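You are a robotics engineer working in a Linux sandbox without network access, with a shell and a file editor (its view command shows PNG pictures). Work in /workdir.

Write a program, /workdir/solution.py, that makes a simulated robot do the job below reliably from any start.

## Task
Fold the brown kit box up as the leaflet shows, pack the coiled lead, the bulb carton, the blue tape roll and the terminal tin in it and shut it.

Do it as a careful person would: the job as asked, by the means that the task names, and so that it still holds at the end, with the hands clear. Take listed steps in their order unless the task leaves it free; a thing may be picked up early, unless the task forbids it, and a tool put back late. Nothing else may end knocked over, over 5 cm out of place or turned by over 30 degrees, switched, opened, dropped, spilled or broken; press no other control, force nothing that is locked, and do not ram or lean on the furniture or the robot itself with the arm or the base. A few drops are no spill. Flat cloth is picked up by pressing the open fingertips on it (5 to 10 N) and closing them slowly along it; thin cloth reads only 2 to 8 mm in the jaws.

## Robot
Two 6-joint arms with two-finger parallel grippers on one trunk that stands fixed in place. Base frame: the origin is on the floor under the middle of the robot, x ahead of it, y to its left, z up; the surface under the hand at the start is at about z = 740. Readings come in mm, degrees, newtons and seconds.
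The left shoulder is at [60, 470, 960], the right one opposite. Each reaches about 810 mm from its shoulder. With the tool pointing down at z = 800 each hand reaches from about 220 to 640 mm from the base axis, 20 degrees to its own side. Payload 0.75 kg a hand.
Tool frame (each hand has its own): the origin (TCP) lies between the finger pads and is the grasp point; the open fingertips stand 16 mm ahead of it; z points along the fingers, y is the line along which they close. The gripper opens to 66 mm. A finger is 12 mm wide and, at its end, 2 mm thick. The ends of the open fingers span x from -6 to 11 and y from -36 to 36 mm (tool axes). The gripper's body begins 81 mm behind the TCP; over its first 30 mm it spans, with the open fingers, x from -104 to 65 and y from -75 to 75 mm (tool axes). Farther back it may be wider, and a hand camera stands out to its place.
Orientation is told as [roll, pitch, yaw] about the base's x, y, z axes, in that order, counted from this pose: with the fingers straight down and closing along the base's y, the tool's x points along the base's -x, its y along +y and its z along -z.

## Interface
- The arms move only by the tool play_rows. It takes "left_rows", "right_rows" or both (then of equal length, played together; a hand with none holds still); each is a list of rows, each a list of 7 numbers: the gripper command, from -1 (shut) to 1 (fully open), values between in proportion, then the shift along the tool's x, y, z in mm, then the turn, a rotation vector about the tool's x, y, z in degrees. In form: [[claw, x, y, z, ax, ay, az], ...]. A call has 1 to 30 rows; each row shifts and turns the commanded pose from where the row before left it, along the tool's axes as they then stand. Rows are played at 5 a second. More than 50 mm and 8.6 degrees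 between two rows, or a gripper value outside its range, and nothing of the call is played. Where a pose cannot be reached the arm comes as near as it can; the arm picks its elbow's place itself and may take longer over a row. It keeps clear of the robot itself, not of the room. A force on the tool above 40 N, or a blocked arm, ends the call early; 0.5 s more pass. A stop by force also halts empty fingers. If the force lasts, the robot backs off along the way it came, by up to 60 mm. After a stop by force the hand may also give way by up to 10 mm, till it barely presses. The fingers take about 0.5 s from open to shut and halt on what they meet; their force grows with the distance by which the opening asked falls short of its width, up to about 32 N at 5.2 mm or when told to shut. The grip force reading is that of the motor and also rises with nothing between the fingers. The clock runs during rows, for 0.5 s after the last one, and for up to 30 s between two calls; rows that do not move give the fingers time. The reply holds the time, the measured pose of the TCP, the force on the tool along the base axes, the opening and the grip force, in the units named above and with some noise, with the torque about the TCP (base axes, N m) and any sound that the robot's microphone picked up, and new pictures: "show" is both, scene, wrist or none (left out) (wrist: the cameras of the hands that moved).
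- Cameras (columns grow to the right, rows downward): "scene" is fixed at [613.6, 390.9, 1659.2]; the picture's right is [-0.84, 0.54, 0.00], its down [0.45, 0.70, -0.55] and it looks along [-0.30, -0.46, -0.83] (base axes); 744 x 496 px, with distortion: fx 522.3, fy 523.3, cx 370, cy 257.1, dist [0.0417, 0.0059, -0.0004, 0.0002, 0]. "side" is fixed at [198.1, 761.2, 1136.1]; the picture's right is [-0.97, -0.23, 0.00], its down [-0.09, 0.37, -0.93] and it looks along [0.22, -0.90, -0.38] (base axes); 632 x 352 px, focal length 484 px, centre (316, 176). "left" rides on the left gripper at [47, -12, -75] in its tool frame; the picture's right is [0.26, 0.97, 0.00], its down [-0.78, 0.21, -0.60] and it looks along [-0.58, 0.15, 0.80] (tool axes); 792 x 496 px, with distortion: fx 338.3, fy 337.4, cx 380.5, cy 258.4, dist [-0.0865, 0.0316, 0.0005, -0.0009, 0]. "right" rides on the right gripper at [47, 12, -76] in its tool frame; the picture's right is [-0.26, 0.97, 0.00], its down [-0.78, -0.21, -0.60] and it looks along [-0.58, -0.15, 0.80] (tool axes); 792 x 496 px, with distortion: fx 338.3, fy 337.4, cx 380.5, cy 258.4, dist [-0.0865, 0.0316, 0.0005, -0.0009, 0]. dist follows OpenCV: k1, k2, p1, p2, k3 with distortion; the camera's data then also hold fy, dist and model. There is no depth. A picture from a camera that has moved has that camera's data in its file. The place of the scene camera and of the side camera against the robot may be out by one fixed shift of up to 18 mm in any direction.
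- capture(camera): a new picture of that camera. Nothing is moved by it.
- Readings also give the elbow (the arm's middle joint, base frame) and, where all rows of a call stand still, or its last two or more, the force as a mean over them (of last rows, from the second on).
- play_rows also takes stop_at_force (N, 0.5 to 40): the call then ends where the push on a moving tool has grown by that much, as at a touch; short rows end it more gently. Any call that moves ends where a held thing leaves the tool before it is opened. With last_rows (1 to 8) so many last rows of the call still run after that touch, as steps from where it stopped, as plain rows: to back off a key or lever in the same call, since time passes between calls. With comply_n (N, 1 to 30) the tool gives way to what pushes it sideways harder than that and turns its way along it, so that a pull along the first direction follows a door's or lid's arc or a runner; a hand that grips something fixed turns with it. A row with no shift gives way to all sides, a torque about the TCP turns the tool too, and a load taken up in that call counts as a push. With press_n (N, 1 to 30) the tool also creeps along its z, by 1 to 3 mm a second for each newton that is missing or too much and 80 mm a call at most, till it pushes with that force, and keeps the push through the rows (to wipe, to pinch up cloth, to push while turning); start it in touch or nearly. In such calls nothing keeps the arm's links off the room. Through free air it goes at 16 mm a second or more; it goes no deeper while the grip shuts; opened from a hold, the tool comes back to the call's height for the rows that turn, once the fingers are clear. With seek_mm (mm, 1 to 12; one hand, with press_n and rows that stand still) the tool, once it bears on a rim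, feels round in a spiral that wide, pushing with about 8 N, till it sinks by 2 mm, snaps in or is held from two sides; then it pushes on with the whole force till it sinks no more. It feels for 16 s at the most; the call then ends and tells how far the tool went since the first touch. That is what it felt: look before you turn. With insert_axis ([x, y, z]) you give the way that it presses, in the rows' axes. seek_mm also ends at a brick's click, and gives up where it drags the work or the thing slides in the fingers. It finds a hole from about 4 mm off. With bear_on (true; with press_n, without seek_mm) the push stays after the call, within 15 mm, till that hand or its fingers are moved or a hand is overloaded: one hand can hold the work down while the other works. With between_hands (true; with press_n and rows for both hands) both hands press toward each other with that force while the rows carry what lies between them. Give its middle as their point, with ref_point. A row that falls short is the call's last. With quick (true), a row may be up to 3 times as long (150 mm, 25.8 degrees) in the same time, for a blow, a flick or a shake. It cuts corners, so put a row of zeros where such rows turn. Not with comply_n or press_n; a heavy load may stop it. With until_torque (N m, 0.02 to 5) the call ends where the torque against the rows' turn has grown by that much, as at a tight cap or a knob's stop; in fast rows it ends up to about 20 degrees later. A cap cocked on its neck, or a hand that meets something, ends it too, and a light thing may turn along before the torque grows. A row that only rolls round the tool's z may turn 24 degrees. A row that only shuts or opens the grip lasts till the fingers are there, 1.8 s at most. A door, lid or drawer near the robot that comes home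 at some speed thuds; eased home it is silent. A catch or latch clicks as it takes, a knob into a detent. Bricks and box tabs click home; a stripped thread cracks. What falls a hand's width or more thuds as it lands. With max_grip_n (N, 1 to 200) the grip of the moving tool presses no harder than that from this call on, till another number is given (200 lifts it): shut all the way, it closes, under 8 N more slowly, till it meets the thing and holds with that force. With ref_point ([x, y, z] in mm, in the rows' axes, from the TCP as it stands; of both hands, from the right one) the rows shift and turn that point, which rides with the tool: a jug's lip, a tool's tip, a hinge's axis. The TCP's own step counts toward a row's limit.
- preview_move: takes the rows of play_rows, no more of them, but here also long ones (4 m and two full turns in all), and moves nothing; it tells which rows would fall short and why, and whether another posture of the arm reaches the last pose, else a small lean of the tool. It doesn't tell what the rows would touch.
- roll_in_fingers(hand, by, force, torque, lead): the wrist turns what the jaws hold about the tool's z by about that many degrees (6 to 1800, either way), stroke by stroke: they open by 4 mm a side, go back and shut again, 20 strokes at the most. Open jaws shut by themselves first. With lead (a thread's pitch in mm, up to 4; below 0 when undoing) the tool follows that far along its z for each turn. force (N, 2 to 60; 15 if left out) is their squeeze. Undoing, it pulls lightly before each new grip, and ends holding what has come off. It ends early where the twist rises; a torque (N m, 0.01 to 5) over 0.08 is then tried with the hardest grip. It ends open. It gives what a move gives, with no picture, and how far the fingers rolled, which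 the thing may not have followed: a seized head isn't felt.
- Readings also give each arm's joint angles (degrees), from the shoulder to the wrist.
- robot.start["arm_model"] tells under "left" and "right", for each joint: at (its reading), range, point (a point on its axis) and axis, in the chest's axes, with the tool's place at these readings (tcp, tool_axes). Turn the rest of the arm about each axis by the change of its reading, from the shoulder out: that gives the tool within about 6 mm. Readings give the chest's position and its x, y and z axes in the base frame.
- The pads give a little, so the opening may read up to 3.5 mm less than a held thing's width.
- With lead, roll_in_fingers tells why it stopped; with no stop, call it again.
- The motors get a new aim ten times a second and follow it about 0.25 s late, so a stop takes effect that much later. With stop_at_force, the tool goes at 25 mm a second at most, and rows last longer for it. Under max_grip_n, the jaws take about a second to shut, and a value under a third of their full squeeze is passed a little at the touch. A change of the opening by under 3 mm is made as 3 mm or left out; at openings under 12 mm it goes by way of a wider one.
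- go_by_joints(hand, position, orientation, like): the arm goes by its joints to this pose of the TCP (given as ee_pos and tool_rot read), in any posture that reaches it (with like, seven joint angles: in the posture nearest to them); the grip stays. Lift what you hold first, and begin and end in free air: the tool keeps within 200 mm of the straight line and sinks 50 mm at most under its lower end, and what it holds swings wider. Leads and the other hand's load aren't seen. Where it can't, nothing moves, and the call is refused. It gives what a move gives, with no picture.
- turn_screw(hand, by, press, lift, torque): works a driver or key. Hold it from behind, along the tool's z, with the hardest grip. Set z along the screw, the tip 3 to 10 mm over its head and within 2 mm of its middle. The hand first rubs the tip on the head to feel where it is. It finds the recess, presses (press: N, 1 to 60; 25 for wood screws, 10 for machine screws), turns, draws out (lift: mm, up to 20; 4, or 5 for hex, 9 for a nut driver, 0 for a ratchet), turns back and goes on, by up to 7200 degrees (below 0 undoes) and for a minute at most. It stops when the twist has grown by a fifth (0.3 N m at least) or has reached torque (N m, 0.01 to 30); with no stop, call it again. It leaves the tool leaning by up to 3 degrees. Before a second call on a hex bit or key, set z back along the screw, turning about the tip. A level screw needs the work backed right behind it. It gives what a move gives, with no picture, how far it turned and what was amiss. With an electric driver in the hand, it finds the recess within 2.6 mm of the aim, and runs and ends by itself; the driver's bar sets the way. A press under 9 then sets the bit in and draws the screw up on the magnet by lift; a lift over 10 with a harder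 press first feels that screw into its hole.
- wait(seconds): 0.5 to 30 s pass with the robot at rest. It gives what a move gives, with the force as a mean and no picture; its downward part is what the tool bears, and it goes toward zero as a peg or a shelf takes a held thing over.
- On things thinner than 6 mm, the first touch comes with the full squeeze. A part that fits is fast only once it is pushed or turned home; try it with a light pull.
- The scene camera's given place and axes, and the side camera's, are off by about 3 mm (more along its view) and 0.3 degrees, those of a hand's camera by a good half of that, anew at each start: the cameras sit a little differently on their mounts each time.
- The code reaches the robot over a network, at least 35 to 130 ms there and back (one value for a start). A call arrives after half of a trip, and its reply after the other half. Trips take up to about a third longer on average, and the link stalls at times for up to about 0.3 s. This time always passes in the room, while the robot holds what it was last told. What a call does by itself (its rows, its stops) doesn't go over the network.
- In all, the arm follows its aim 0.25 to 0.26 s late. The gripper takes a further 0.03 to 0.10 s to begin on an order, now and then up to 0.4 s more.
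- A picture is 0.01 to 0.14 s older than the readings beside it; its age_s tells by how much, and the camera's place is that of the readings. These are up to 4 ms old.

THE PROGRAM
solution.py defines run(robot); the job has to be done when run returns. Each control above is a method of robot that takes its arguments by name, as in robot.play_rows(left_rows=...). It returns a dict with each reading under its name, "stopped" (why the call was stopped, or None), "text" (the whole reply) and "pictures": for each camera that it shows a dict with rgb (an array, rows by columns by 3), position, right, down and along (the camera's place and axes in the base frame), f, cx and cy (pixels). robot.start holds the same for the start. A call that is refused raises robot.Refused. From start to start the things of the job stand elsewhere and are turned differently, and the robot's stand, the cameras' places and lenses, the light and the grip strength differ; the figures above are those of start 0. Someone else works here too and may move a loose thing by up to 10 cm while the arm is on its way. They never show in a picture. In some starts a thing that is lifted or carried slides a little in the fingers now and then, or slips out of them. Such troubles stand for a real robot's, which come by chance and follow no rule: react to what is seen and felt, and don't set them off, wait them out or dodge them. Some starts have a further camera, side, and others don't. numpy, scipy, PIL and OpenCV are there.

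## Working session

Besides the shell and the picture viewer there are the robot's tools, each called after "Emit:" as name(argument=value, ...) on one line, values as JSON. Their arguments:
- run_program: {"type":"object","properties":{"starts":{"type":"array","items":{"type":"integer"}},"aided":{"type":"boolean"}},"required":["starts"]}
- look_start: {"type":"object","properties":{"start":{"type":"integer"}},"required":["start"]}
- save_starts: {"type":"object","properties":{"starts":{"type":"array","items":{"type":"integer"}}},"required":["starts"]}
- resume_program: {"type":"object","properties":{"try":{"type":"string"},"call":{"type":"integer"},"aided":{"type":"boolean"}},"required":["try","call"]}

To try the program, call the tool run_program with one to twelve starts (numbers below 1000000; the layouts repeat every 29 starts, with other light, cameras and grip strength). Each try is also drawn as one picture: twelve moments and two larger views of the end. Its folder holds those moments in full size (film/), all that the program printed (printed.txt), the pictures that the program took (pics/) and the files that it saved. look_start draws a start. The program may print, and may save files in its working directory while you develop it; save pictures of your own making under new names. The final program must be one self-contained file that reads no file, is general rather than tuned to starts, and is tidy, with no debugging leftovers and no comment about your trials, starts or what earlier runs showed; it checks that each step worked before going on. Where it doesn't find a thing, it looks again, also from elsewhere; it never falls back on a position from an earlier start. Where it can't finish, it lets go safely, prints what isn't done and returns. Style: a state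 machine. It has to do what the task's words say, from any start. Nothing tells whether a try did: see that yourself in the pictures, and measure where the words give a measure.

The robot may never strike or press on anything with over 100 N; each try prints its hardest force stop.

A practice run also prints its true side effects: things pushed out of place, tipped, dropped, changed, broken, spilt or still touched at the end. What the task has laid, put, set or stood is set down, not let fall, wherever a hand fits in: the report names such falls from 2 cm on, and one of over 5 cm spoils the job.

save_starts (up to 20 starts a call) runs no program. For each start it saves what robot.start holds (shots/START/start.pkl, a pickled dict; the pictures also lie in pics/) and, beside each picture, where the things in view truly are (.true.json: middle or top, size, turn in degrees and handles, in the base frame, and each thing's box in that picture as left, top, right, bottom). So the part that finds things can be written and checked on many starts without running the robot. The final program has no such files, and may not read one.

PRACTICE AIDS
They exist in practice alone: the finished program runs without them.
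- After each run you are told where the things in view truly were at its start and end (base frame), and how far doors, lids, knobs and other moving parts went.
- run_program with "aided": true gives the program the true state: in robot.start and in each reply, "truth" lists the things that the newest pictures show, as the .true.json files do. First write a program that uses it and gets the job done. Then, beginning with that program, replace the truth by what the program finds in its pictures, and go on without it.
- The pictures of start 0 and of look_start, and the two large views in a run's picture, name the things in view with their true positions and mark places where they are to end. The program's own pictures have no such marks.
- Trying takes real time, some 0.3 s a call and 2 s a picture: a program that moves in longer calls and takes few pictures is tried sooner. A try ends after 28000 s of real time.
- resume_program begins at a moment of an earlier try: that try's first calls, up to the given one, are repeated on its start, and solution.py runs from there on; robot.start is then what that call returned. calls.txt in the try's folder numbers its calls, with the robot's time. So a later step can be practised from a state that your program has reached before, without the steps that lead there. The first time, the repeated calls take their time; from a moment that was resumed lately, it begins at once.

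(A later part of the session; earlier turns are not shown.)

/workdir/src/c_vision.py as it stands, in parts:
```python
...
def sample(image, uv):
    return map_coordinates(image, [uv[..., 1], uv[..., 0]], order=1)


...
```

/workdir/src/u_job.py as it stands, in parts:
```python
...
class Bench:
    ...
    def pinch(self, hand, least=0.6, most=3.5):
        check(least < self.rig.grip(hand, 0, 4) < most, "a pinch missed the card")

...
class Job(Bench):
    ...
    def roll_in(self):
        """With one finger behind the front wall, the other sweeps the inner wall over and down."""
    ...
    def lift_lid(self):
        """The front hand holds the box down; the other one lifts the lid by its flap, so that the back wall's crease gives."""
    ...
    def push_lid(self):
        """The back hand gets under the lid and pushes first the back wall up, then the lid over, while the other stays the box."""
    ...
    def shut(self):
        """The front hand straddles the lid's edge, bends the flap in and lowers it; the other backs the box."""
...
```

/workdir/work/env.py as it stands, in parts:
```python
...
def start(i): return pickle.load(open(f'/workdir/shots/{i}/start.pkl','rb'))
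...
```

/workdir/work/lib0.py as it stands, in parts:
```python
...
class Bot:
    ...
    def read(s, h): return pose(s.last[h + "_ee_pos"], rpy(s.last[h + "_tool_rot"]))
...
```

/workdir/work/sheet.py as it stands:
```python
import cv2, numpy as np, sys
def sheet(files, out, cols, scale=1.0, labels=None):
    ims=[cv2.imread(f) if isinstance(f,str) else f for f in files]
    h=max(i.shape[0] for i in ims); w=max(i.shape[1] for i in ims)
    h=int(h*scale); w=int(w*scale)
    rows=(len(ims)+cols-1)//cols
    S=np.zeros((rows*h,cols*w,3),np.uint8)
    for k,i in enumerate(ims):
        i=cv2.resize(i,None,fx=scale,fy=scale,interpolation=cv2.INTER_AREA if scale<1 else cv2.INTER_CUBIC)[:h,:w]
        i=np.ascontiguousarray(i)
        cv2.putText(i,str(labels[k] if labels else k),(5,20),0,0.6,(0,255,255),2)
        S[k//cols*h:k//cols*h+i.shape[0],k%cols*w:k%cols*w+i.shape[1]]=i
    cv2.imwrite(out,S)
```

```bash
cd /workdir; for d in runs/053_start{61,62,67,76,77,68,70,83,69,71}; do echo "== $d"; python3 - $d/trace.txt <<'P'
import sys,re
L=open(sys.argv[1]).read().split('\n')
i=[k for k,l in enumerate(L) if l.startswith('[21 ')][0]
n=0
for k in range(i,len(L)-1):
    if L[k+1].strip().startswith('true') and re.match(r'\s+\d+ (lift_lid|lift_lid.pinch.grip|lift_lid.let_go|shut.push_lid|shut.push_lid.go) \| B',L[k]):
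        t=L[k+1]; g=lambda n:(re.search(n+r'=(-?\d+\??)',t) or [0,'0'])[1]
        m=re.search(r'm(\[.*?\])',L[k])[1]
        n+=1
        if n in(2,3,4,5,7,8,9): print('  ',L[k].split()[1][:18].ljust(18),m.ljust(20),re.search(r'\[.*?\]',t)[0].ljust(18),re.search(r'tilt \S+',t)[0],'ears',g('EfB'),g('EnB'),'top',g('top'),'back',g('back'),'lid',g('lid'),'flap',g('flap'))
P
done
```

```text
== runs/053_start61
   lift_lid.pinch.gri [-1.4 -0.5  0.2]     [ 1.8  2.6 -0.4]   tilt 0 ears 86 76 top 85 back 0 lid 0 flap 61
   lift_lid           [ 1.4 -4.5 -5.3]     [ 2.8  4.6 -0.4]   tilt 0 ears 86 81 top 78 back 26 lid 38 flap 46
   lift_lid           [ 0.7 -3.7  0.9]     [ 2.8  4.6 -0.4]   tilt 0 ears 86 82 top 78 back 17 lid 27 flap 52
   lift_lid.let_go    [-1.9  2.4  1.7]     [ 2.8  4.6 -0.4]   tilt 0 ears 86 82 top 78 back 4 lid 27? flap 52
   shut.push_lid.go   [-2.7 -2.1  2.5]     [ 2.8  4.6 -0.4]   tilt 0 ears 86 82 top 78 back 4 lid 27? flap 52
   shut.push_lid      [-29.5  20.1  13. ]  [-0.3 -1.4  2.6]   tilt 0 ears 108 110 top 78 back 38 lid 76 flap 52?
   shut.push_lid      [-6.1  3.4  0.5]     [-0.3 -2.4  3.6]   tilt 0 ears 89 87 top 78? back 52 lid 64 flap 53
== runs/053_start62
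   lift_lid.pinch.gri [-0.2 -0.8 -1.2]     [1.6 1.4 0.2]      tilt 0 ears 84 76 top 84 back 0 lid 0 flap 61
   lift_lid           [ 5.7 -7.2 -4.4]     [ 3.6  4.5 -0.8]   tilt 0 ears 84 82 top 76 back 27 lid 37 flap 46
   lift_lid           [ 4.9 -6.2  0.4]     [ 3.6  4.5 -0.8]   tilt 0 ears 84 82 top 76 back 14 lid 30 flap 51
   lift_lid.let_go    [ 2.5 -1.5  0.6]     [ 3.6  3.5 -0.8]   tilt 0 ears 84 82 top 76 back 5 lid 30? flap 51
   shut.push_lid.go   [-1.1 -5.6  1.7]     [ 3.6  3.5 -0.8]   tilt 0 ears 84 82 top 76 back 5 lid 18 flap 51
   shut.push_lid      [-24.8  15.2  17.3]  [-0.3 -4.6  3.2]   tilt 0 ears 106 104 top 76 back 38 lid 76 flap 51?
   shut.push_lid      [-0.8 -1.2  3. ]     [-0.3 -6.6  4.2]   tilt 0 ears 87 86 top 76? back 52 lid 63 flap 52
== runs/053_start67
   lift_lid.pinch.gri [-0.5  0.7  0.1]     [ 5.2 -1.4  0.6]   tilt 0 ears 84 77 top 84 back 0 lid 0 flap 62
   lift_lid           [ 1.3 -3.3 -0.4]     [ 5.2 -0.4  0.6]   tilt 0 ears 86 85 top 78 back 37 lid 24 flap 50
   lift_lid           [ 1.7 -1.   1.5]     [ 5.2 -0.4  0.6]   tilt 0 ears 85 81 top 78 back 23 lid 18 flap 54
   lift_lid.let_go    [0.7 0.4 1.6]        [ 5.2 -0.4  0.6]   tilt 0 ears 85 80 top 78 back 13 lid 17? flap 54
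   shut.push_lid.go   [-2.2 -1.8  2.4]     [ 5.2 -0.4  0.6]   tilt 0 ears 85 80 top 78 back 13 lid 17? flap 54
   shut.push_lid      [-23.2   9.7  21.3]  [ -0.7 -11.5   6.6] tilt 0 ears 92 93 top 78 back 42 lid 72 flap 54?
   shut.push_lid      [-2.6  1.8  2.4]     [  0.4 -12.5   6.6] tilt 0 ears 87 86 top 78? back 50 lid 65 flap 54
== runs/053_start76
   lift_lid.pinch.gri [-2.1  0.3  0.4]     [ 2.  -0.7  0.6]   tilt 0 ears 84 77 top 84 back 0 lid 0 flap 62
   lift_lid           [ 1.1 -5.  -2.4]     [ 2.   0.3 -0.4]   tilt 0 ears 85 83 top 77 back 31 lid 31 flap 48
   lift_lid           [-1.6 -4.2 -1.1]     [ 2.  -0.7  0.6]   tilt 0 ears 85 82 top 77 back 14 lid 29 flap 52
   lift_lid.let_go    [-0.9 -1.2 -0.7]     [ 2.  -0.7  0.6]   tilt 0 ears 85 82 top 77 back 7 lid 19? flap 52
   shut.push_lid.go   [-2.  -3.1  0.3]     [ 2.  -0.7  0.6]   tilt 0 ears 85 82 top 77 back 7 lid 19 flap 52
   shut.push_lid      [-26.2  12.1  18.7]  [-2.9 -9.8  5.6]   tilt 0 ears 106 106 top 77 back 39 lid 75 flap 52?
   shut.push_lid      [-3.6  0.3  0.7]     [ -2.9 -10.8   5.6] tilt 0 ears 87 87 top 77? back 51 lid 64 flap 52
== runs/053_start77
   lift_lid.pinch.gri [-2.8 -1.9 -1.1]     [ 5.4  4.  -1. ]   tilt 0 ears 84 77 top 85 back 0 lid 0 flap 62
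   lift_lid           [ 1.7 -4.1 -3. ]     [ 6.4  6.  -2. ]   tilt 0 ears 86 84 top 79 back 34 lid 28 flap 48
   lift_lid           [ 2.  -3.3 -1.2]     [ 5.4  6.  -1. ]   tilt 0 ears 86 83 top 79 back 18 lid 25 flap 53
   lift_lid.let_go    [ 0.9 -0.1 -0.5]     [ 5.4  6.  -1. ]   tilt 0 ears 86 83 top 79 back 8 lid 25? flap 53
   shut.push_lid.go   [-3.1 -2.5 -0.8]     [ 5.4  6.  -1. ]   tilt 0 ears 86 83 top 79 back 8 lid 25? flap 53
   shut.push_lid      [-21.7   9.3  20.2]  [-0.6 -4.   4. ]   tilt 0 ears 90 91 top 79 back 46 lid 69 flap 53?
   shut.push_lid      [-3.3  1.5  1.6]     [-1.6 -5.   4. ]   tilt 0 ears 87 87 top 79? back 53 lid 61 flap 53
== runs/053_start68
   lift_lid.pinch.gri [ 0.3 -0.4  0.4]     [-2.8  1.2  0.5]   tilt 0 ears 84 75 top 85 back 0 lid 0 flap 60
   lift_lid           [ 4.5 -9.3 -3.9]     [-1.9  5.2 -0.5]   tilt 0 ears 84 79 top 80 back 20 lid 45 flap 44
   lift_lid           [ 2.9 -7.3  3.8]     [-1.9  5.2 -0.5]   tilt 0 ears 84 79 top 80 back 14 lid 32 flap 50
   lift_lid.let_go    [ 0.1 -3.1  3.3]     [-1.9  5.2 -0.5]   tilt 0 ears 84 79 top 80 back 0 lid 32? flap 50
   shut.push_lid.go   [-2.2 -5.5  5.9]     [-1.9  4.2 -0.5]   tilt 0 ears 84 79 top 80 back 0 lid 32? flap 50
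   shut.push_lid      [-18.3  12.2   3.8]  [  5.8 -78.7   4.5] tilt 0 ears 84 42 top 80? back 0 lid 13 flap 109
   shut.push_lid      [-0.3 -3.1  4.6]     [  6.8 -78.7   4.5] tilt 0 ears 84 42 top 80? back 0 lid 19 flap 66
== runs/053_start70
   lift_lid.pinch.gri [-2.  -1.5 -0.2]     [ 3.3 -3.   0.7]   tilt 0 ears 84 82 top 84 back 0 lid 0 flap 61
   lift_lid           [ 0.2 -1.8 -0. ]     [ 4.3 -2.1 -0.3]   tilt 0 ears 87 86 top 84 back 48 lid 9 flap 54
   lift_lid           [ 0.6 -1.3  0.5]     [ 4.3 -2.1 -0.3]   tilt 0 ears 85 84 top 84 back 32 lid 5 flap 58
   lift_lid.let_go    [ 2.5 -0.3 -0.5]     [ 4.3 -2.1 -0.3]   tilt 0 ears 85 84 top 84 back 15 lid 5? flap 58
   shut.push_lid.go   [ 0.4 -3.9 -1. ]     [ 3.3 -2.  -0.3]   tilt 0 ears 85 84 top 84 back 15 lid 5? flap 58
   shut.push_lid      [ 0.1 -1.2  1.2]     [  16.8 -104.1    2.7] tilt 0 ears 85 60 top 84? back 6 lid 3 flap 103
   shut.push_lid      [ 0.7 -0.8  0.9]     [  16.8 -105.1    2.7] tilt 0 ears 85 60 top 84? back 6 lid 0 flap 65
== runs/053_start83
   lift_lid.pinch.gri [-0.5 -0.7 -1.4]     [ 5.  -2.8  0.7]   tilt 0 ears 83 78 top 84 back 0 lid 0 flap 61
   lift_lid           [ 3.2 -4.3 -1.7]     [ 6.1 -0.8 -0.3]   tilt 0 ears 85 84 top 80 back 37 lid 25 flap 49
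   lift_lid           [ 2.6 -4.9  0.7]     [ 6.1 -0.8  0.7]   tilt 0 ears 84 83 top 80 back 19 lid 25 flap 52
   lift_lid.let_go    [ 1.6 -2.3 -0.2]     [ 6.1 -0.8  0.7]   tilt 0 ears 84 83 top 80 back 14 lid 16? flap 52
   shut.push_lid.go   [-0.3 -4.3 -0.6]     [ 6.1 -0.8  0.7]   tilt 0 ears 84 83 top 80 back 14 lid 16 flap 52
   shut.push_lid      [-2.6 -1.9  1.9]     [ 6.  -1.8  0.7]   tilt 0 ears 90 90 top 80 back 90 lid 23 flap 52?
   shut.push_lid      [-0.9 -0.7  0.7]     [ 6.  -1.8  0.7]   tilt 0 ears 89 89 top 80? back 83 lid 27 flap 52
== runs/053_start69
   lift_lid.pinch.gri [-0.8 -1.9 -0.3]     [ 1.1  4.3 -0.7]   tilt 0 ears 84 77 top 90 back 0 lid 0 flap 60
   lift_lid           [ 0.1 -4.2 -0.4]     [ 2.1  5.4 -0.7]   tilt 0 ears 86 85 top 77 back 41 lid 18 flap 50
   lift_lid           [ 0.7 -4.3  2. ]     [ 2.1  5.4 -0.7]   tilt 0 ears 86 82 top 77 back 25 lid 16 flap 54
   lift_lid.let_go    [-0.5 -0.9  2.3]     [ 2.1  5.4 -0.7]   tilt 0 ears 86 82 top 77 back 14 lid 16? flap 54
   shut.push_lid.go   [-0.6 -3.2  1.7]     [ 2.1  5.4 -0.7]   tilt 0 ears 86 82 top 77 back 14 lid 16? flap 54
   shut.push_lid      [-4.8  0.7  4. ]     [ 2.1  5.4 -0.7]   tilt 0 ears 89 89 top 77 back 84 lid 26 flap 54?
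   shut.push_lid      [-1.7 -0.5  3.6]     [ 2.1  5.4 -0.7]   tilt 0 ears 89 89 top 77? back 80 lid 30 flap 54
== runs/053_start71
   lift_lid.pinch.gri [-1.9  0.3  0.1]     [-3.5  0.3  0.4]   tilt 0 ears 85 77 top 84 back 0 lid 0 flap 61
   lift_lid           [-1.2 -5.1  0.4]     [-2.5  0.3  0.4]   tilt 0 ears 86 84 top 77 back 36 lid 25 flap 49
   lift_lid           [-1.  -2.8  1.5]     [-2.5  0.3  0.4]   tilt 0 ears 86 81 top 77 back 21 lid 21 flap 53
   lift_lid.let_go    [-1.3 -1.5  2.3]     [-2.5  0.3  0.4]   tilt 0 ears 86 81 top 77 back 12 lid 18? flap 54
   shut.push_lid.go   [-2.  -3.7  4.2]     [-2.5  0.3  0.4]   tilt 0 ears 86 81 top 77 back 12 lid 18? flap 54
   shut.push_lid      [-7.9 -0.9  8.3]     [-2.5  0.3  0.4]   tilt 0 ears 89 89 top 77 back 86 lid 31 flap 54?
   shut.push_lid      [-4.5 -0.9  3.8]     [-2.5  0.3  0.4]   tilt 0 ears 89 89 top 77? back 79 lid 32 flap 54
```

```bash
cd /workdir; cat runs/053_start72/dev.txt | cut -c1-200 | sed -n 1,60p; sed -n '/^\[05 /,/^\[05_1/p' runs/053_start72/trace.txt | cut -c1-170; ls runs/053_start72/v | head -40; cat work/env.py
```

```text
[00 @0 0s] find the flat box
[01 @4 9s] calibrate the arms
   cal 6 [ 5.4 -3.9 -0. ] [ 1.1 -0.3  1.1 -6.5  3.   5.2] [ 0.4 -0.3  0.4 -0.8  0.3 -0.4]
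[02 @26 74s] survey the table
   edge [288.1   0.    0.3] lead [-11.3  -3.6] carton [-10.8   8.9] roll [-8.3  7.3] tin [-4.1  5.5] 787
[03 @34 96s] make room
   item bulb carton [438.2 241.9] true [449. 233.] -> [460.8 340.2] true [475. 332.]
   item blue tape roll [520.7 136.3] true [529. 129.] -> [581.9 318.3] true [593. 309.]
   item coiled lead [414.7 114.4] true [426. 118.] -> [399.1 408.7] true [416. 402.]
[04 @94 174s] lay the blank over the table's edge
   look 98: moved [0.  1.  0.3] err [ 5.5 -2.9  0.3] ['144/0.025'] | 
   look 112: moved [-19.3   1.1  -4. ] err [ 5.4 -7.3  0.6] ['262/0.007'] | 
   look 125: moved [-3.6 -8.7 -1. ] err [ 6.2 -7.7  1.2] ['252/0.007'] | 
[05 @125 234s] get hold of the blank
   TROUBLE 140 a pinch missed the card ['crease_front', 'catch', 'pinch']
   look 148: moved [ 29.7  25.3 -18.4] err [ 5.8 -4.3  0.8] ['192/0.010'] | Sn=-6
[05_1 @148 277s] get hold of the blank
   look 152: moved [-0.2  0.1 -0.1] err [ 5.7 -4.2  0.7] ['233/0.010'] | Sn=-6
   look 165: moved [-13.9  -4.6  -6.1] err [ 4.4 -8.1  0.1] ['254/0.008'] | Sn=-6
   look 178: moved [-4.  -3.6 -0.4] err [ 4.7 -7.1  0.4] ['258/0.008'] | Sn=-6
   TROUBLE 190 a pinch missed the card ['crease_front', 'catch', 'pinch']
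   look 198: moved [ 43.9  19.6 -20.3] err [ 5.4 -4.6  0. ] ['186/0.011'] | Sn=-8
[05_2 @198 366s] get hold of the blank
   look 202: moved [ 0.1  0.1 -0. ] err [ 5.4 -4.5  0. ] ['228/0.009'] | Sn=-8
   look 215: moved [-12.1  -5.2  -5.5] err [ 4.8 -8.   0.9] ['258/0.008'] | Sn=-7
   look 229: moved [-5.2 -5.2  0. ] err [ 4.8 -7.6  0.6] ['255/0.008'] | Sn=-7
   TROUBLE 243 a pinch missed the card ['crease_front', 'catch', 'pinch']
   TEXT 248 heard: thud, thud
   look 259: moved [ 0.  0. -0.] err [ 171.9 -357.   173.6] [] | Sn=-9? front=4? top=3? back=4? lid=4?
   TROUBLE in recover 259 the box isn't to be seen
   look 273: moved [ 0.  0. -0.] err [ 171.9 -357.   173.6] [] | Sn=-9? front=4? top=3? back=4? lid=4?
   TROUBLE in recover 273 the box isn't to be seen
END 275 486s Sn=-9? front=4? top=3? back=4? lid=4? lead [274.9  31.7] carton [324.9 -44.9] roll [439.3 -82.1] tin [ 257.7 -854.8]
[05 @125 234s] get hold of the blank
  126 crease_front.go | B [109.5  52.1   6.2] m[ 0.4  2.1 -1.8] w0.0
  127 crease_front.settle | B [106.8  49.    6.3] m[-2.2 -1.  -1.7] w0.0
  128 crease_front.settle | B [108.2  49.9   6.5] m[-0.9 -0.1 -1.5] w0.0
  129 crease_front.settle | B [108.5  49.9   6.6] m[-0.6 -0.1 -1.4] w0.0
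  130 crease_front.settle | B [108.7  50.1   8.3] m[-0.4  0.1  0.3] w0.0
  131 crease_front.shift | B [107.7  47.5  -6.9] m[-1.3 -2.5  1.4] w0.0
  132 crease_front.settle | B [108.3  48.   -7.4] m[-0.7 -2.   0.8] w0.0
  133 crease_front.settle | B [109.9  50.1  -8.8] m[ 0.9  0.1 -0.6] w0.0
  134 crease_front.catch.go | F [ -20.4 -196.7   33.4] m[-0.3  2.8  2.2] w54.2
  135 crease_front.catch.settle | F [ -18.7 -198.4   29.7] m[ 1.4  1.1 -1.4] w54.2
  136 crease_front.catch.settle | F [ -21.2 -199.2   31.2] m[-1.2  0.2  0.1] w54.2
  137 crease_front.catch | F [ -22.2 -138.1   31.9] m[-2.1 -0.7  0.8] w54.2
  138 crease_front.catch.settle | F [ -22.  -137.5   31.7] m[-1.9 -0.1  0.6] w54.2
  139 crease_front.catch.settle | F [ -19.8 -136.7   31.3] m[0.2 0.8 0.2] w54.2
  140 crease_front.catch.pinch.grip | F [ -19.3 -135.8   31.4] m[0.8 1.7 0.3] w4.5
   TROUBLE 140 a pinch missed the card ['crease_front', 'catch', 'pinch']
  141 recover.release_all.grip | B [115.8  49.5  -8.5] m[ 6.8 -0.5 -0.3] w13.2
  142 recover.release_all | B [91.6 66.9 30.2] m[-1.5  1.  -0.5] w14.0
  143 recover.release_all.grip | F [ -18.2 -135.9   30.6] m[ 1.9  1.5 -0.6] w18.2
  144 recover.release_all | F [ -16.1 -173.9   55.4] m[0.7 2.4 1.8] w18.0
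  145 recover.look.views_from.go | F [  32.8 -155.1  202.3] m[ 0.6 -0.2  2.3] w66.0
  147 recover.look.views_from.go | B [ 26.7 156.5 201.2] m[-1.1  1.5  1.2] w66.0
   look 148: moved [ 29.7  25.3 -18.4] err [ 5.8 -4.3  0.8] ['192/0.010'] | Sn=-6
[05_1 @148 277s] get hold of the blank
0002_find_blank-views_from_left.jpg
0002_find_blank-views_from_left.pkl
0004_find_blank-views_from_right.jpg
0004_find_blank-views_from_right.pkl
0007_calibrate_arms-views_from_left.jpg
0007_calibrate_arms-views_from_left.pkl
0009_calibrate_arms-views_from_left.jpg
0009_calibrate_arms-views_from_left.pkl
0011_calibrate_arms-views_from_left.jpg
0011_calibrate_arms-views_from_left.pkl
0013_calibrate_arms-views_from_left.jpg
0013_calibrate_arms-views_from_left.pkl
0015_calibrate_arms-views_from_left.jpg
0015_calibrate_arms-views_from_left.pkl
0018_calibrate_arms-views_from_right.jpg
0018_calibrate_arms-views_from_right.pkl
0020_calibrate_arms-views_from_right.jpg
0020_calibrate_arms-views_from_right.pkl
0022_calibrate_arms-views_from_right.jpg
0022_calibrate_arms-views_from_right.pkl
0024_calibrate_arms-views_from_right.jpg
0024_calibrate_arms-views_from_right.pkl
0026_calibrate_arms-views_from_right.jpg
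0026_calibrate_arms-views_from_right.pkl
0028__survey-survey_table_right.jpg
0028__survey-survey_table_right.pkl
0030__survey-survey_table_right.jpg
0030__survey-survey_table_right.pkl
0032__survey-survey_table_left.jpg
0032__survey-survey_table_left.pkl
0034__survey-survey_table_left.jpg
0034__survey-survey_table_left.pkl
0037_make_room-set_aside_left.jpg
0037_make_room-set_aside_left.pkl
0053_make_room-set_aside_left.jpg
0053_make_room-set_aside_left.pkl
0056_make_room-set_aside_left.jpg
0056_make_room-set_aside_left.pkl
0074_make_room-set_aside_left.jpg
0074_make_room-set_aside_left.pkl
import sys,pickle,glob,json,os
exec(''.join(open(f).read() for f in sorted(glob.glob('/workdir/src/[a-y]_*.py'))))
from sheet import sheet
np.set_printoptions(precision=1,suppress=True,linewidth=200)
def start(i): return pickle.load(open(f'/workdir/shots/{i}/start.pkl','rb'))
def truth0(i):
    th={}
    for f in glob.glob(f'/workdir/shots/{i}/pics/000_*.true.json'):
        for t in json.load(open(f))['things']: th[t['name']]=t
    return th
exec(open('/workdir/work/geom.py').read())

def load(f):
    v=View.__new__(View); v.__dict__.update(pickle.load(open(f[:-4]+'.pkl','rb'))); v.file=f
    v.image=cv2.imread(f[:-4]+'.jpg')[:,:,::-1].astype(np.float32)/160
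    return v
def rundir(run): return sorted(glob.glob(f'/workdir/runs/{run}*'))[-1]
def views(run,pat='',lo=0,hi=9999):
    return [load(f) for f in sorted(glob.glob(f'{rundir(run)}/v/*{pat}*.pkl')) if lo<=int(os.path.basename(f)[:4])<=hi]
def bgr(v): return np.clip(v.image*170,0,255).astype(np.uint8)[:,:,::-1].copy()
def overlay(v,box,angles,im=None,c=(0,255,0)):
    im=bgr(v) if im is None else im
    uv=v.project(apply(box,placed(RIM,angles)))
    for k in range(len(PANELS)): cv2.polylines(im,[np.round(uv[RIM[:,0]==k]).astype(np.int32)],True,c,1)
    return im
def tile(ims,cols=3,w=528,out='/workdir/work/a.png',labels=None):
    ims=[cv2.resize(i,(w,w*496//792),interpolation=cv2.INTER_AREA) for i in ims]
    for i,l in zip(ims,labels or []): cv2.putText(i,str(l),(4,14),0,0.45,(0,0,0),3); cv2.putText(i,str(l),(4,14),0,0.45,(255,255,255),1)
    ims+=[np.zeros_like(ims[0])]*(-len(ims)%cols)
    cv2.imwrite(out,np.vstack([np.hstack(ims[i:i+cols]) for i in range(0,len(ims),cols)]))
def label(v): return os.path.basename(v.file)[:-4]
def xyy(T): return vec(T[0,3],T[1,3],atand(T[1,0],T[0,0]))
def classes(v):
    im=(np.clip(v.image*110,0,255)).astype(np.uint8)[:,:,::-1].copy()
    for f,c in [(is_table,(200,200,200)),(is_card,(60,120,180))]+list(zip([k.shows for k in ITEMS.values()],[(90,0,90),(0,255,255),(255,0,0),(0,0,255)])): im[f(v.image)]=c
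    return im
```

View /workdir/runs/053_start72/film.png

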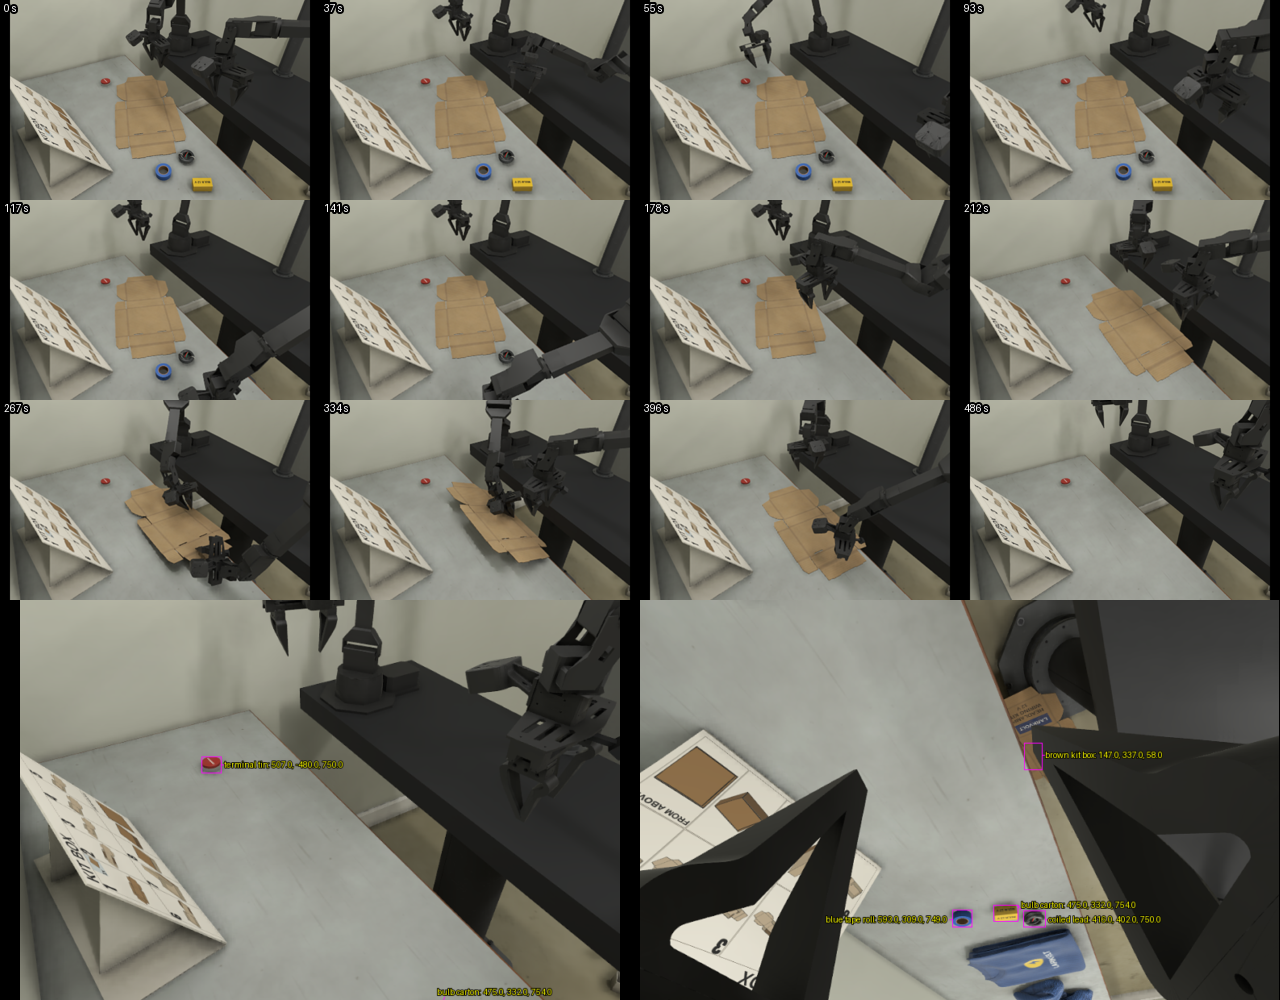

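```bash
cd /workdir; for d in runs/05[23]_*; do echo -n "$(basename $d) "; grep "crease_front.catch.pinch" $d/trace.txt | sed 's/.*| F//' | tr '\n' ' '; grep -A3 "^\[06 " $d/dev.txt | grep look | head -1 | sed 's/.*moved//' | cut -c1-100; done; sed -n '/^\[05_2 /,/^\[06/p;/^\[11 /,/^\[12_1/p' runs/053_start59/trace.txt | grep -v settle | cut -c1-170
```

```text
052_start59  [ -19.5 -137.6   32.5] m[ 0.4 -0.2  1.1] w2.6  [ 1.6  3.6 -0.8] err [3.1 0.5 0.3] ['116/0.006'] | top=48
052_start60  [ -19.9 -136.8   31.7] m[0.2 0.6 0.5] w2.2  [-0.4 -3.6 -0.2] err [ 4.2  1.5 -0.3] ['115/0.006'] | top=49
052_start61  [ -21.4 -136.4   32.9] m[-1.4  1.   1.7] w1.9  [ 1.4  0.1 -0.8] err [-2.5 -2.2  0.4] ['108/0.005'] | top=47
052_start62 052_start64  [ -22.  -136.3   31.3] m[-1.9  1.1  0.8] w2.0  [ 3.   2.4 -1.2] err [-0.   0.1  0.1] ['111/0.006'] | top=48
052_start65  [ -20.5 -137.7   32.9] m[-0.5 -0.3  1.3] w2.2  [-2.4  2.6 -0.9] err [-2.4 -1.8  0.3] ['111/0.006'] | top=48
052_start66  [ -20.6 -136.3   33.4] m[-0.7  1.1  1.2] w1.6  [ 2.  -0.4 -1.4] err [-5.2  0.9 -0.7] ['115/0.006'] | top=48
052_start67  [ -21.1 -136.4   31.1] m[-1.1  1.   0.1] w3.0  [-1.2  2.3 -1. ] err [-5.5  0.7 -0.4] ['114/0.006'] | top=49
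052_start76  [ -21.6 -135.2   33.5] m[-1.5  2.3  2.3] w2.0  [ 2.2  1.8 -0.4] err [-2.3 -0.4 -0.9] ['103/0.006'] | top=48
052_start77 052_start83 052_start85  [ -21.9 -137.1   29.9] m[-1.9  0.3 -1. ] w1.7  [-0.1  1.1 -1. ] err [-3.2  0.3 -0.2] ['110/0.006'] | top=49
053_start59  [ -19.2 -136.2   31.4] m[0.8 1.3 0.2] w3.9  [ -21.6 -136.    30. ] m[-1.4  1.5  0.2] w4.9  [ -20.2 -135.4   32.5] m[-0.2  2.   0.9] w3.2  [-0.6 -1.4 -0.7] err [2.8 1.4 0.4] ['117/0.007'] | Sn=-7 top=49
053_start61  [ -20.3 -135.8   30.5] m[-0.3  1.7 -0.5] w2.4  [ 1.   0.8 -0.7] err [-2.  -2.6  0.5] ['109/0.006'] | top=49
053_start62  [ -21.2 -135.5   34.1] m[-1.1  1.9  3. ] w1.9  [ 3.   1.3 -0.8] err [-2.9 -2.8  0.3] ['108/0.005'] | top=48
053_start67  [ -20.2 -137.6   30. ] m[-0.1 -0.2 -0.5] w1.7  [ 1.   2.7 -1.4] err [-5.3 -0.  -0.7] ['114/0.007'] | top=48
053_start68  [ -22.2 -136.7   31.8] m[-2.   0.7  1.6] w2.0  [ 2.5 -1.9 -1.2] err [ 1.5 -1.7 -0.3] ['108/0.005'] | top=48
053_start69  [ -18.6 -137.9   29.8] m[ 1.3 -0.5 -1.7] w2.3  [-3.6 -0.7 -1. ] err [-1.8 -4.8  0.6] ['118/0.006'] | top=48
053_start70  [ -19.4 -136.6   30.9] m[0.8 0.9 0.7] w1.9  [-1.9 -0.2 -0.5] err [-3.2  1.4 -1. ] ['114/0.007'] | top=49
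053_start71  [ -20.2 -136.3   32.1] m[-0.3  1.1 -0.2] w2.7  [-3.2  0.2 -0.4] err [ 1.9 -0.7 -0.5] ['112/0.007'] | top=49
053_start72  [ -19.3 -135.8   31.4] m[0.8 1.7 0.3] w4.5  [ -21.7 -135.9   31. ] m[-1.5  1.5  0.7] w4.5  [ -21.6 -135.7   31.6] m[-1.5  1.8  1.1] w4.5 053_start76  [ -20.1 -135.1   33.7] m[-0.2  2.3  1.9] w2.2  [ 0.8  2.  -0.2] err [-2.7 -1.3 -0.7] ['93/0.005'] | top=48
053_start77  [ -21.6 -136.7   31.3] m[-1.4  0.8  1.1] w1.8  [ 1.1 -2.8 -0.7] err [-6.9 -5.8  0.9] ['104/0.005'] | top=50
053_start83  [ -20.1 -136.2   32.7] m[-0.2  1.2  1.2] w1.8  [-4.7  0.3 -0.8] err [-5.4  1.2 -0.5] ['117/0.005'] | top=49
[05_2 @196 343s] get hold of the blank
  197 crease_front.lay_over_edge.look.views_from.go | F [  48.2 -155.6  198.8] m[ 0.2 -1.7 -1.2] w66.0
  199 crease_front.lay_over_edge.look.views_from.go | B [ 10.9 154.2 201.7] m[-1.1  0.2  1.7] w66.0
   look 200: moved [0. 0. 0.] err [1.6 1.6 0.4] ['241/0.007'] | Sn=-6? top=4
  201 crease_front.lay_over_edge.drag.go | F [  -0.2 -151.    13.8] m[-0.2 -1.   0.3] w0.0
  202 crease_front.lay_over_edge.drag.go | B [ -1.1 168.3  15.1] m[-1.1 -1.7  1.6] w0.0
  204 crease_front.lay_over_edge.drag | F [  -0.2 -151.3    2.6] m[-0.2 -1.3  1.1] w0.0 | B [  1.1 170.6   1.8] m[1.1 0.6 0.3] w0.0
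  205 crease_front.lay_over_edge.drag.bear | F [  -0.5 -151.1    2.4] m[-0.5 -1.1  0.9] w0.0
  206 crease_front.lay_over_edge.drag.bear | B [  1.1 170.9   1.3] m[ 1.1  0.9 -0.2] w0.0
  207 crease_front.lay_over_edge.drag | F [  45.5 -157.5    2.7] m[-6.  -4.7  1.2] w0.0 | B [  3.9 164.6   1.1] m[-2.3  0.7 -0.4] w0.0
  208 crease_front.lay_over_edge.drag.bear | F [  48.  -156.1    2.7] m[-3.4 -3.3  1.2] w0.0
  209 crease_front.lay_over_edge.drag.bear | B [  4.8 162.9   1.5] m[-1.5 -1.   0. ] w0.0
  210 crease_front.lay_over_edge.drag | F [  52.3 -155.1   30.5] m[ 0.8 -2.3 -1. ] w0.0 | B [  6.8 162.1  31.8] m[ 0.6 -1.9  0.3] w0.0
  211 crease_front.lay_over_edge.look.views_from.go | F [  26.  -155.5  201.5] m[ 0.  -0.6  1.5] w66.0
  213 crease_front.lay_over_edge.look.views_from.go | B [ 31.8 154.2 201.6] m[-2.2 -0.7  1.6] w66.0
   look 214: moved [-9.4 -0.1 -2.1] err [3.  1.2 0.4] ['260/0.007'] | Sn=-5
  215 crease_front.go | B [103.5  49.9   7.1] m[-0.4 -0.  -0.9] w0.0
  216 crease_front.shift | B [101.7  46.5  -7. ] m[-2.2 -3.4  2.8] w0.0
  219 crease_front.catch.go | F [ -22.6 -197.5   33.2] m[-2.6  1.9  1.6] w53.9
  222 crease_front.catch | F [ -21.8 -139.8   32. ] m[-1.9 -2.4  0.4] w53.9
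  224 crease_front.catch.pinch.grip | F [ -20.2 -135.4   32.5] m[-0.2  2.   0.9] w3.2
  225 crease_front | F [ -26.8 -135.8    2.5] m[-1.8  2.   2.6] w3.4 | B [101.6  51.3  21.9] m[-2.3  1.3 -1.1] w0.0
  226 crease_front.go | B [ 27.8 154.2 200.5] m[-0.5 -0.8  0.5] w66.0
  227 crease_front.crank | F [ -26.3 -137.     2.6] m[-1.3  0.7  2.6] w1.9
[06 @227 401s] raise the far side
[11 @364 714s] roll the front wall in
  365 roll_in.raise_front.hold.go | B [  6.4  54.5 132.4] m[-3.3 -1.6  1. ] w0.0
  366 roll_in.raise_front.hold.go | B [-1.6 25.1 18.3] m[-1.6 -0.9  1.8] w0.0
  373 roll_in.raise_front.hold | B [-0.7 24.5  4. ] m[-0.7 -1.5  2.5] w0.0
  374 roll_in.raise_front.hold.bear | B [-1.4 23.8  3.8] m[-1.4 -2.2  2.3] w0.0
  375 roll_in.raise_front.take_box.go | F [  -2.4 -190.1   23.3] m[-2.4  0.8 -0.3] w58.0
  379 roll_in.raise_front.take_box | F [  -1.1 -158.8   25.2] m[-1.1  0.   1.6] w58.0
  380 roll_in.raise_front.take_box.pinch.grip | F [  -2.8 -158.2   25.1] m[-2.8  0.6  1.5] w1.5
  381 roll_in.raise_front | F [ -0.5 -84.4  80.1] m[-0.5 -2.1 -2.4] w1.5
  383 roll_in.raise_front | F [  -0.6 -120.7   70.9] m[-0.6  1.1 -0.2] w1.5
  384 roll_in.raise_front.let_go.grip | F [  -1.3 -121.4   71.2] m[-1.3  0.5  0.1] w65.8
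  385 roll_in.raise_front.let_go | F [  -4.1 -125.1  116.5] m[-0.2 -0.8  0.7] w65.8
  386 roll_in.go | F [ -16.5 -168.4   43.9] m[-1.5 -0.4 -0.1] w13.8
  387 roll_in.stroke | F [-18.4 -75.6  62.6] m[-3.4  0.5  0. ] w55.8
  388 roll_in.stroke | F [-17.2 -68.4  34.2] m[-2.2 -2.  -1.1] w56.1
  389 roll_in.stroke | F [-18.3 -70.8  24.9] m[-3.3 -2.  -0.9] w41.7
  390 roll_in.stroke | F [-16.1 -73.9  19. ] m[-1.1 -0.8 -1.3] w29.8
  391 roll_in.stroke | F [-16.1 -77.7  16.5] m[-1.1  0.9  0.4] w19.6
  392 roll_in | F [-16.7 -77.5  14.8] m[-1.7 -1.5  3.8] w20.7
  393 roll_in.grip | F [-16.8 -77.2  14.8] m[-1.8 -1.2  3.8] w20.1
  394 roll_in | F [-18.4 -80.9  16.5] m[-3.4 -5.   2.5] w10.0
  395 roll_in | F [-18.5 -82.6  15.2] m[-3.5 -1.6  1.2] w7.7
  396 roll_in.grip | F [-16.9 -82.   14. ] m[-1.9 -1.   0. ] w29.8
  397 roll_in.shift | F [-14.9 -81.2  80.8] m[ 0.1 -0.2  1.8] w29.8
[12 @397 783s] latch the front wall
  398 latch.press_wall.hold.go | F [-17.5 -81.7  61.3] m[-2.5 -0.7 -1.7] w0.0
  400 latch.press_wall.hold | F [-14.6 -80.4  56.2] m[0.4 0.6 1.2] w0.0
  401 latch.press_wall.hold.bear | F [-14.6 -80.6  56.1] m[0.4 0.4 1.1] w0.0
  402 latch.press_wall.let_up.bear | F [-14.5 -80.5  56.2] m[0.5 0.5 1.2] w0.0
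  403 latch.press_wall.let_up.shift | F [-14.  -80.9  76. ] m[1.  0.1 1. ] w0.0
  404 latch.press_wall.hold.go | F [-44.9 -82.4  62.3] m[ 0.1  0.1 -0.7] w0.0
  405 latch.press_wall.hold | F [-45.  -82.4  55.9] m[-0.   0.1  0.9] w0.0
  406 latch.press_wall.hold.bear | F [-45.1 -82.4  55.6] m[-0.1  0.1  0.6] w0.0
  407 latch.press_wall.let_up.bear | F [-45.1 -82.4  55.7] m[-0.1  0.1  0.7] w0.0
  408 latch.press_wall.let_up.shift | F [-45.6 -83.4  75.2] m[-0.6 -0.9  0.2] w0.0
  409 latch.press_wall.hold.go | F [ 44.5 -83.9  62.9] m[-0.5 -1.4 -0.1] w0.0
  414 latch.press_wall.hold | F [ 45.5 -83.1  55.8] m[ 0.5 -0.6  0.8] w0.0
  415 latch.press_wall.hold.bear | F [ 45.4 -83.1  55.5] m[ 0.4 -0.6  0.5] w0.0
  416 latch.press_wall.let_up.bear | F [ 45.4 -83.2  55.7] m[ 0.4 -0.7  0.7] w0.0
  417 latch.press_wall.let_up.shift | F [ 46.6 -83.7  75. ] m[ 1.6 -1.2 -0. ] w0.0
  418 latch.press_wall.hold.go | F [-14.5 -82.9  62.3] m[ 0.5  0.1 -0.7] w0.0
  419 latch.press_wall.hold | F [-14.5 -83.2  55.8] m[ 0.5 -0.2  0.8] w0.0
  420 latch.press_wall.hold.bear | F [-14.6 -83.1  55.4] m[ 0.4 -0.1  0.4] w0.0
  421 latch.press_wall.let_up.bear | F [-14.6 -83.1  55.5] m[ 0.4 -0.1  0.5] w0.0
  422 latch.press_wall.let_up.shift | F [-15.9 -81.9  75. ] m[-0.9  1.1  0. ] w0.0
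  423 latch.let_up.bear | B [-2.  24.1  4.2] m[-2.  -1.9  2.7] w0.0
  424 latch.let_up.shift | B [-0.2 25.5 22.1] m[-0.2 -0.5  0.6] w0.0
  425 latch.look.views_from.go | F [  24.3 -156.4  200.9] m[ 1.1 -1.5  0.9] w66.0
  427 latch.look.views_from.go | B [ 21.9 105.4 167.2] m[-0.9 -0.4  1.5] w66.0
  428 latch.look.views_from.go | B [ 37.2 155.1 201.6] m[0.3 0.2 1.6] w66.0
   look 429: moved [-1.   0.3 -0.3] err [3.1 2.1 0.3] ['353/0.010'] | Sf=90 Sn=90 EfF=90 EnF=90 EfB=86 EnB=77 front=90 top=71 inner=107
   TROUBLE 429 the tabs haven't clicked home ['latch']
  430 recover.release_all.grip | B [ 37.6 155.1 201.8] m[0.5 0.4 1.8] w66.0
  431 recover.release_all.grip | F [  26.9 -158.1  201.5] m[ 2.1 -3.   1.5] w66.0
  432 recover.look.views_from.go | F [  24.7 -156.9  204. ] m[ 0.9 -2.   4. ] w66.0
  434 recover.look.views_from.go | B [ 37.  154.5 203.4] m[ 0.9 -0.4  3.4] w66.0
   look 435: moved [-0.   0.1  0.1] err [3.  2.2 0.3] ['378/0.010'] | Sf=90? Sn=90? EfF=90 EnF=90 EfB=86 EnB=77 front=90 top=71 inner=107
[12_1 @435 841s] latch the front wall
```

```bash
cd /workdir/work; cat > /tmp/edge.py <<'E'
exec(open('/workdir/work/env.py').read())
for i in list(range(32))+[47,48]:
    s=start(i); p=s['pictures']['scene']; im=cv2.GaussianBlur(p['rgb'].astype(np.float32),(0,0),0.8)
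    R=np.column_stack([p['right'],p['down'],p['along']]); xs=np.arange(190,340,1.); out=[]
    for y in (-150,-50,50,150,250):
        X=(np.array([[x,y,740] for x in xs])-p['position'])@R; u=X[:,:2]/X[:,2:]; r=(u**2).sum(1); d=p.get('dist',[0]*5)
        uv=u*(1+d[0]*r+d[1]*r*r)[:,None]*p['f']+[p['cx'],p['cy']]
        b=sample(im[...,2],uv); rise=b[4:]-b[:-4]; out.append(xs[rise.argmax()+2])
    print(i,out,end=' | ')
    if i%3==2: print()
E
python3 /tmp/edge.py; grep -h "edge \[" ../runs/05*/dev.txt ../runs/04[5-9]*/dev.txt | cut -c9-28 | tr '\n' ' '
```

```text
[246.5   0.   -0.2]  [247.9   0.    0.6]  [245.3   0.   -0.1]  [247.8   0.   -0.5]  [240.4   0.    0.1]  [239.4   0.   -0.1]  [245.9   0.    0.2]  [245.9   0.    0.1]  [242.9   0.    0.2]  [244.9   0.    0.2]  [248.4   0.   -0.3]  [248.4   0.   -0.3]  [245.7   0.   -0.5]  [248.7   0.    0.7]  [248.8   0.   -0.7]  [246.2   0.   -0.2]  [240.5   0.    0.1]  [246.    0.    0.2]  [245.9   0.    0.1]  [248.4   0.   -0.3]  [241.    0.   -0.1]  [245.1   0.    0.6]  [247.5   0.   -0.4]  [240.9   0.   -0. ]  [288.1   0.    0.3]  [245.7   0.   -0.5]  [248.9   0.    0.6]  [248.9   0.   -0.7]  Traceback (most recent call last):
  File "/tmp/edge.py", line 1, in <module>
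    exec(open('/workdir/work/env.py').read())
    ~~~~^^^^^^^^^^^^^^^^^^^^^^^^^^^^^^^^^^^^^
  File "<string>", line 3, in <module>
ModuleNotFoundError: No module named 'sheet'
```

```bash
cd /workdir/work; PYTHONPATH=$PYTHONPATH:. python3 /tmp/edge.py; echo; cd ..; for d in runs/05[23]_*; do python3 - $d/trace.txt <<'P'
import sys,re
t=open(sys.argv[1]).read()
if '[12 ' not in t: sys.exit()
seg=t[t.index('[11 '):t.index('[13 ') if '[13 ' in t else t.index('[12_1')]
out=[]; on=False
for l in seg.split('\n'):
    if 'roll_in.grip' in l: on=True
    if 'click' in l: out.append('*'*l.count('click'))
    elif on and re.search(r'roll_in(.grip)? \|',l): out.append(re.search(r'w([\d.]+)',l.split('|')[1])[1])
    elif 'hold.bear' in l and 'latch' in l: out.append('P'+re.search(r'\[(.*?)\]',l)[1].split()[2])
    elif 'look' in l and 'top=' in l and on: out.append(l[l.index('top='):])
print(sys.argv[1][5:16],*out)
P
done
```

```text
0 [np.float64(215.0), np.float64(240.0), np.float64(240.0), np.float64(239.0), np.float64(240.0)] | 1 [np.float64(283.0), np.float64(283.0), np.float64(283.0), np.float64(284.0), np.float64(261.0)] | 2 [np.float64(244.0), np.float64(243.0), np.float64(241.0), np.float64(305.0), np.float64(259.0)] | 
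3 [np.float64(229.0), np.float64(229.0), np.float64(230.0), np.float64(228.0), np.float64(228.0)] | 4 [np.float64(235.0), np.float64(234.0), np.float64(235.0), np.float64(234.0), np.float64(234.0)] | 5 [np.float64(253.0), np.float64(253.0), np.float64(252.0), np.float64(252.0), np.float64(251.0)] | 
6 [np.float64(192.0), np.float64(257.0), np.float64(257.0), np.float64(257.0), np.float64(257.0)] | 7 [np.float64(252.0), np.float64(251.0), np.float64(251.0), np.float64(250.0), np.float64(251.0)] | 8 [np.float64(274.0), np.float64(230.0), np.float64(230.0), np.float64(230.0), np.float64(229.0)] | 
9 [np.float64(288.0), np.float64(249.0), np.float64(248.0), np.float64(249.0), np.float64(248.0)] | 10 [np.float64(229.0), np.float64(228.0), np.float64(229.0), np.float64(229.0), np.float64(229.0)] | 11 [np.float64(230.0), np.float64(230.0), np.float64(206.0), np.float64(228.0), np.float64(229.0)] | 
12 [np.float64(256.0), np.float64(255.0), np.float64(255.0), np.float64(254.0), np.float64(254.0)] | 13 [np.float64(233.0), np.float64(283.0), np.float64(281.0), np.float64(250.0), np.float64(249.0)] | 14 [np.float64(289.0), np.float64(290.0), np.float64(290.0), np.float64(289.0), np.float64(290.0)] | 
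15 [np.float64(329.0), np.float64(237.0), np.float64(244.0), np.float64(243.0), np.float64(243.0)] | 16 [np.float64(234.0), np.float64(234.0), np.float64(232.0), np.float64(233.0), np.float64(235.0)] | 17 [np.float64(267.0), np.float64(227.0), np.float64(227.0), np.float64(228.0), np.float64(227.0)] | 
18 [np.float64(236.0), np.float64(235.0), np.float64(236.0), np.float64(236.0), np.float64(269.0)] | 19 [np.float64(237.0), np.float64(237.0), np.float64(237.0), np.float64(236.0), np.float64(239.0)] | 20 [np.float64(200.0), np.float64(244.0), np.float64(244.0), np.float64(244.0), np.float64(243.0)] | 
21 [np.float64(245.0), np.float64(245.0), np.float64(245.0), np.float64(245.0), np.float64(245.0)] | 22 [np.float64(238.0), np.float64(239.0), np.float64(238.0), np.float64(238.0), np.float64(237.0)] | 23 [np.float64(212.0), np.float64(209.0), np.float64(249.0), np.float64(248.0), np.float64(230.0)] | 
24 [np.float64(203.0), np.float64(308.0), np.float64(288.0), np.float64(288.0), np.float64(286.0)] | 25 [np.float64(318.0), np.float64(247.0), np.float64(247.0), np.float64(248.0), np.float64(248.0)] | 26 [np.float64(237.0), np.float64(237.0), np.float64(237.0), np.float64(236.0), np.float64(236.0)] | 
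27 [np.float64(245.0), np.float64(240.0), np.float64(245.0), np.float64(227.0), np.float64(245.0)] | 28 [np.float64(337.0), np.float64(337.0), np.float64(293.0), np.float64(337.0), np.float64(223.0)] | 29 [np.float64(216.0), np.float64(246.0), np.float64(245.0), np.float64(245.0), np.float64(244.0)] | 
30 [np.float64(247.0), np.float64(247.0), np.float64(247.0), np.float64(246.0), np.float64(247.0)] | 31 [np.float64(255.0), np.float64(255.0), np.float64(255.0), np.float64(254.0), np.float64(254.0)] | 47 [np.float64(233.0), np.float64(233.0), np.float64(233.0), np.float64(232.0), np.float64(327.0)] | 
48 [np.float64(229.0), np.float64(230.0), np.float64(229.0), np.float64(230.0), np.float64(230.0)] | 
052_start59 ** top=84 inner=96
052_start60 ** top=83 inner=96
052_start61 ** P54.1 top=95 inner=84
052_start64 ** P54.9 top=85 inner=94
052_start65 ** top=83 inner=96
052_start66 ** top=84 inner=95
052_start67 ** top=84 inner=96
052_start85 ** top=84 inner=96
053_start59 20.1 10.0 7.7 29.8 P56.1 P55.6 P55.5 P55.4 top=71 inner=107 * top=71 inner=107
053_start61 19.2 9.5 7.6 29.7 ** P54.4 top=84 inner=95
053_start62 19.4 9.1 ** 7.6 29.6 top=84 inner=96
053_start67 20.5 9.4 ** 7.6 29.6 top=83 inner=96
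053_start68 18.5 9.4 ** 7.5 30.6 top=84 inner=95
053_start69 19.5 9.6 7.6 29.7 ** P54.1 top=91 inner=89
053_start70 18.0 9.0 ** 7.5 30.4 top=83 inner=96
053_start71 18.2 9.1 ** 7.6 29.6 top=83 inner=96
053_start76 19.0 9.4 ** 7.4 30.5 top=83 inner=96
053_start77 20.2 9.0 ** 7.6 29.5 top=83 inner=96
053_start83 19.0 9.0 ** 7.5 29.5 top=84 inner=96
```

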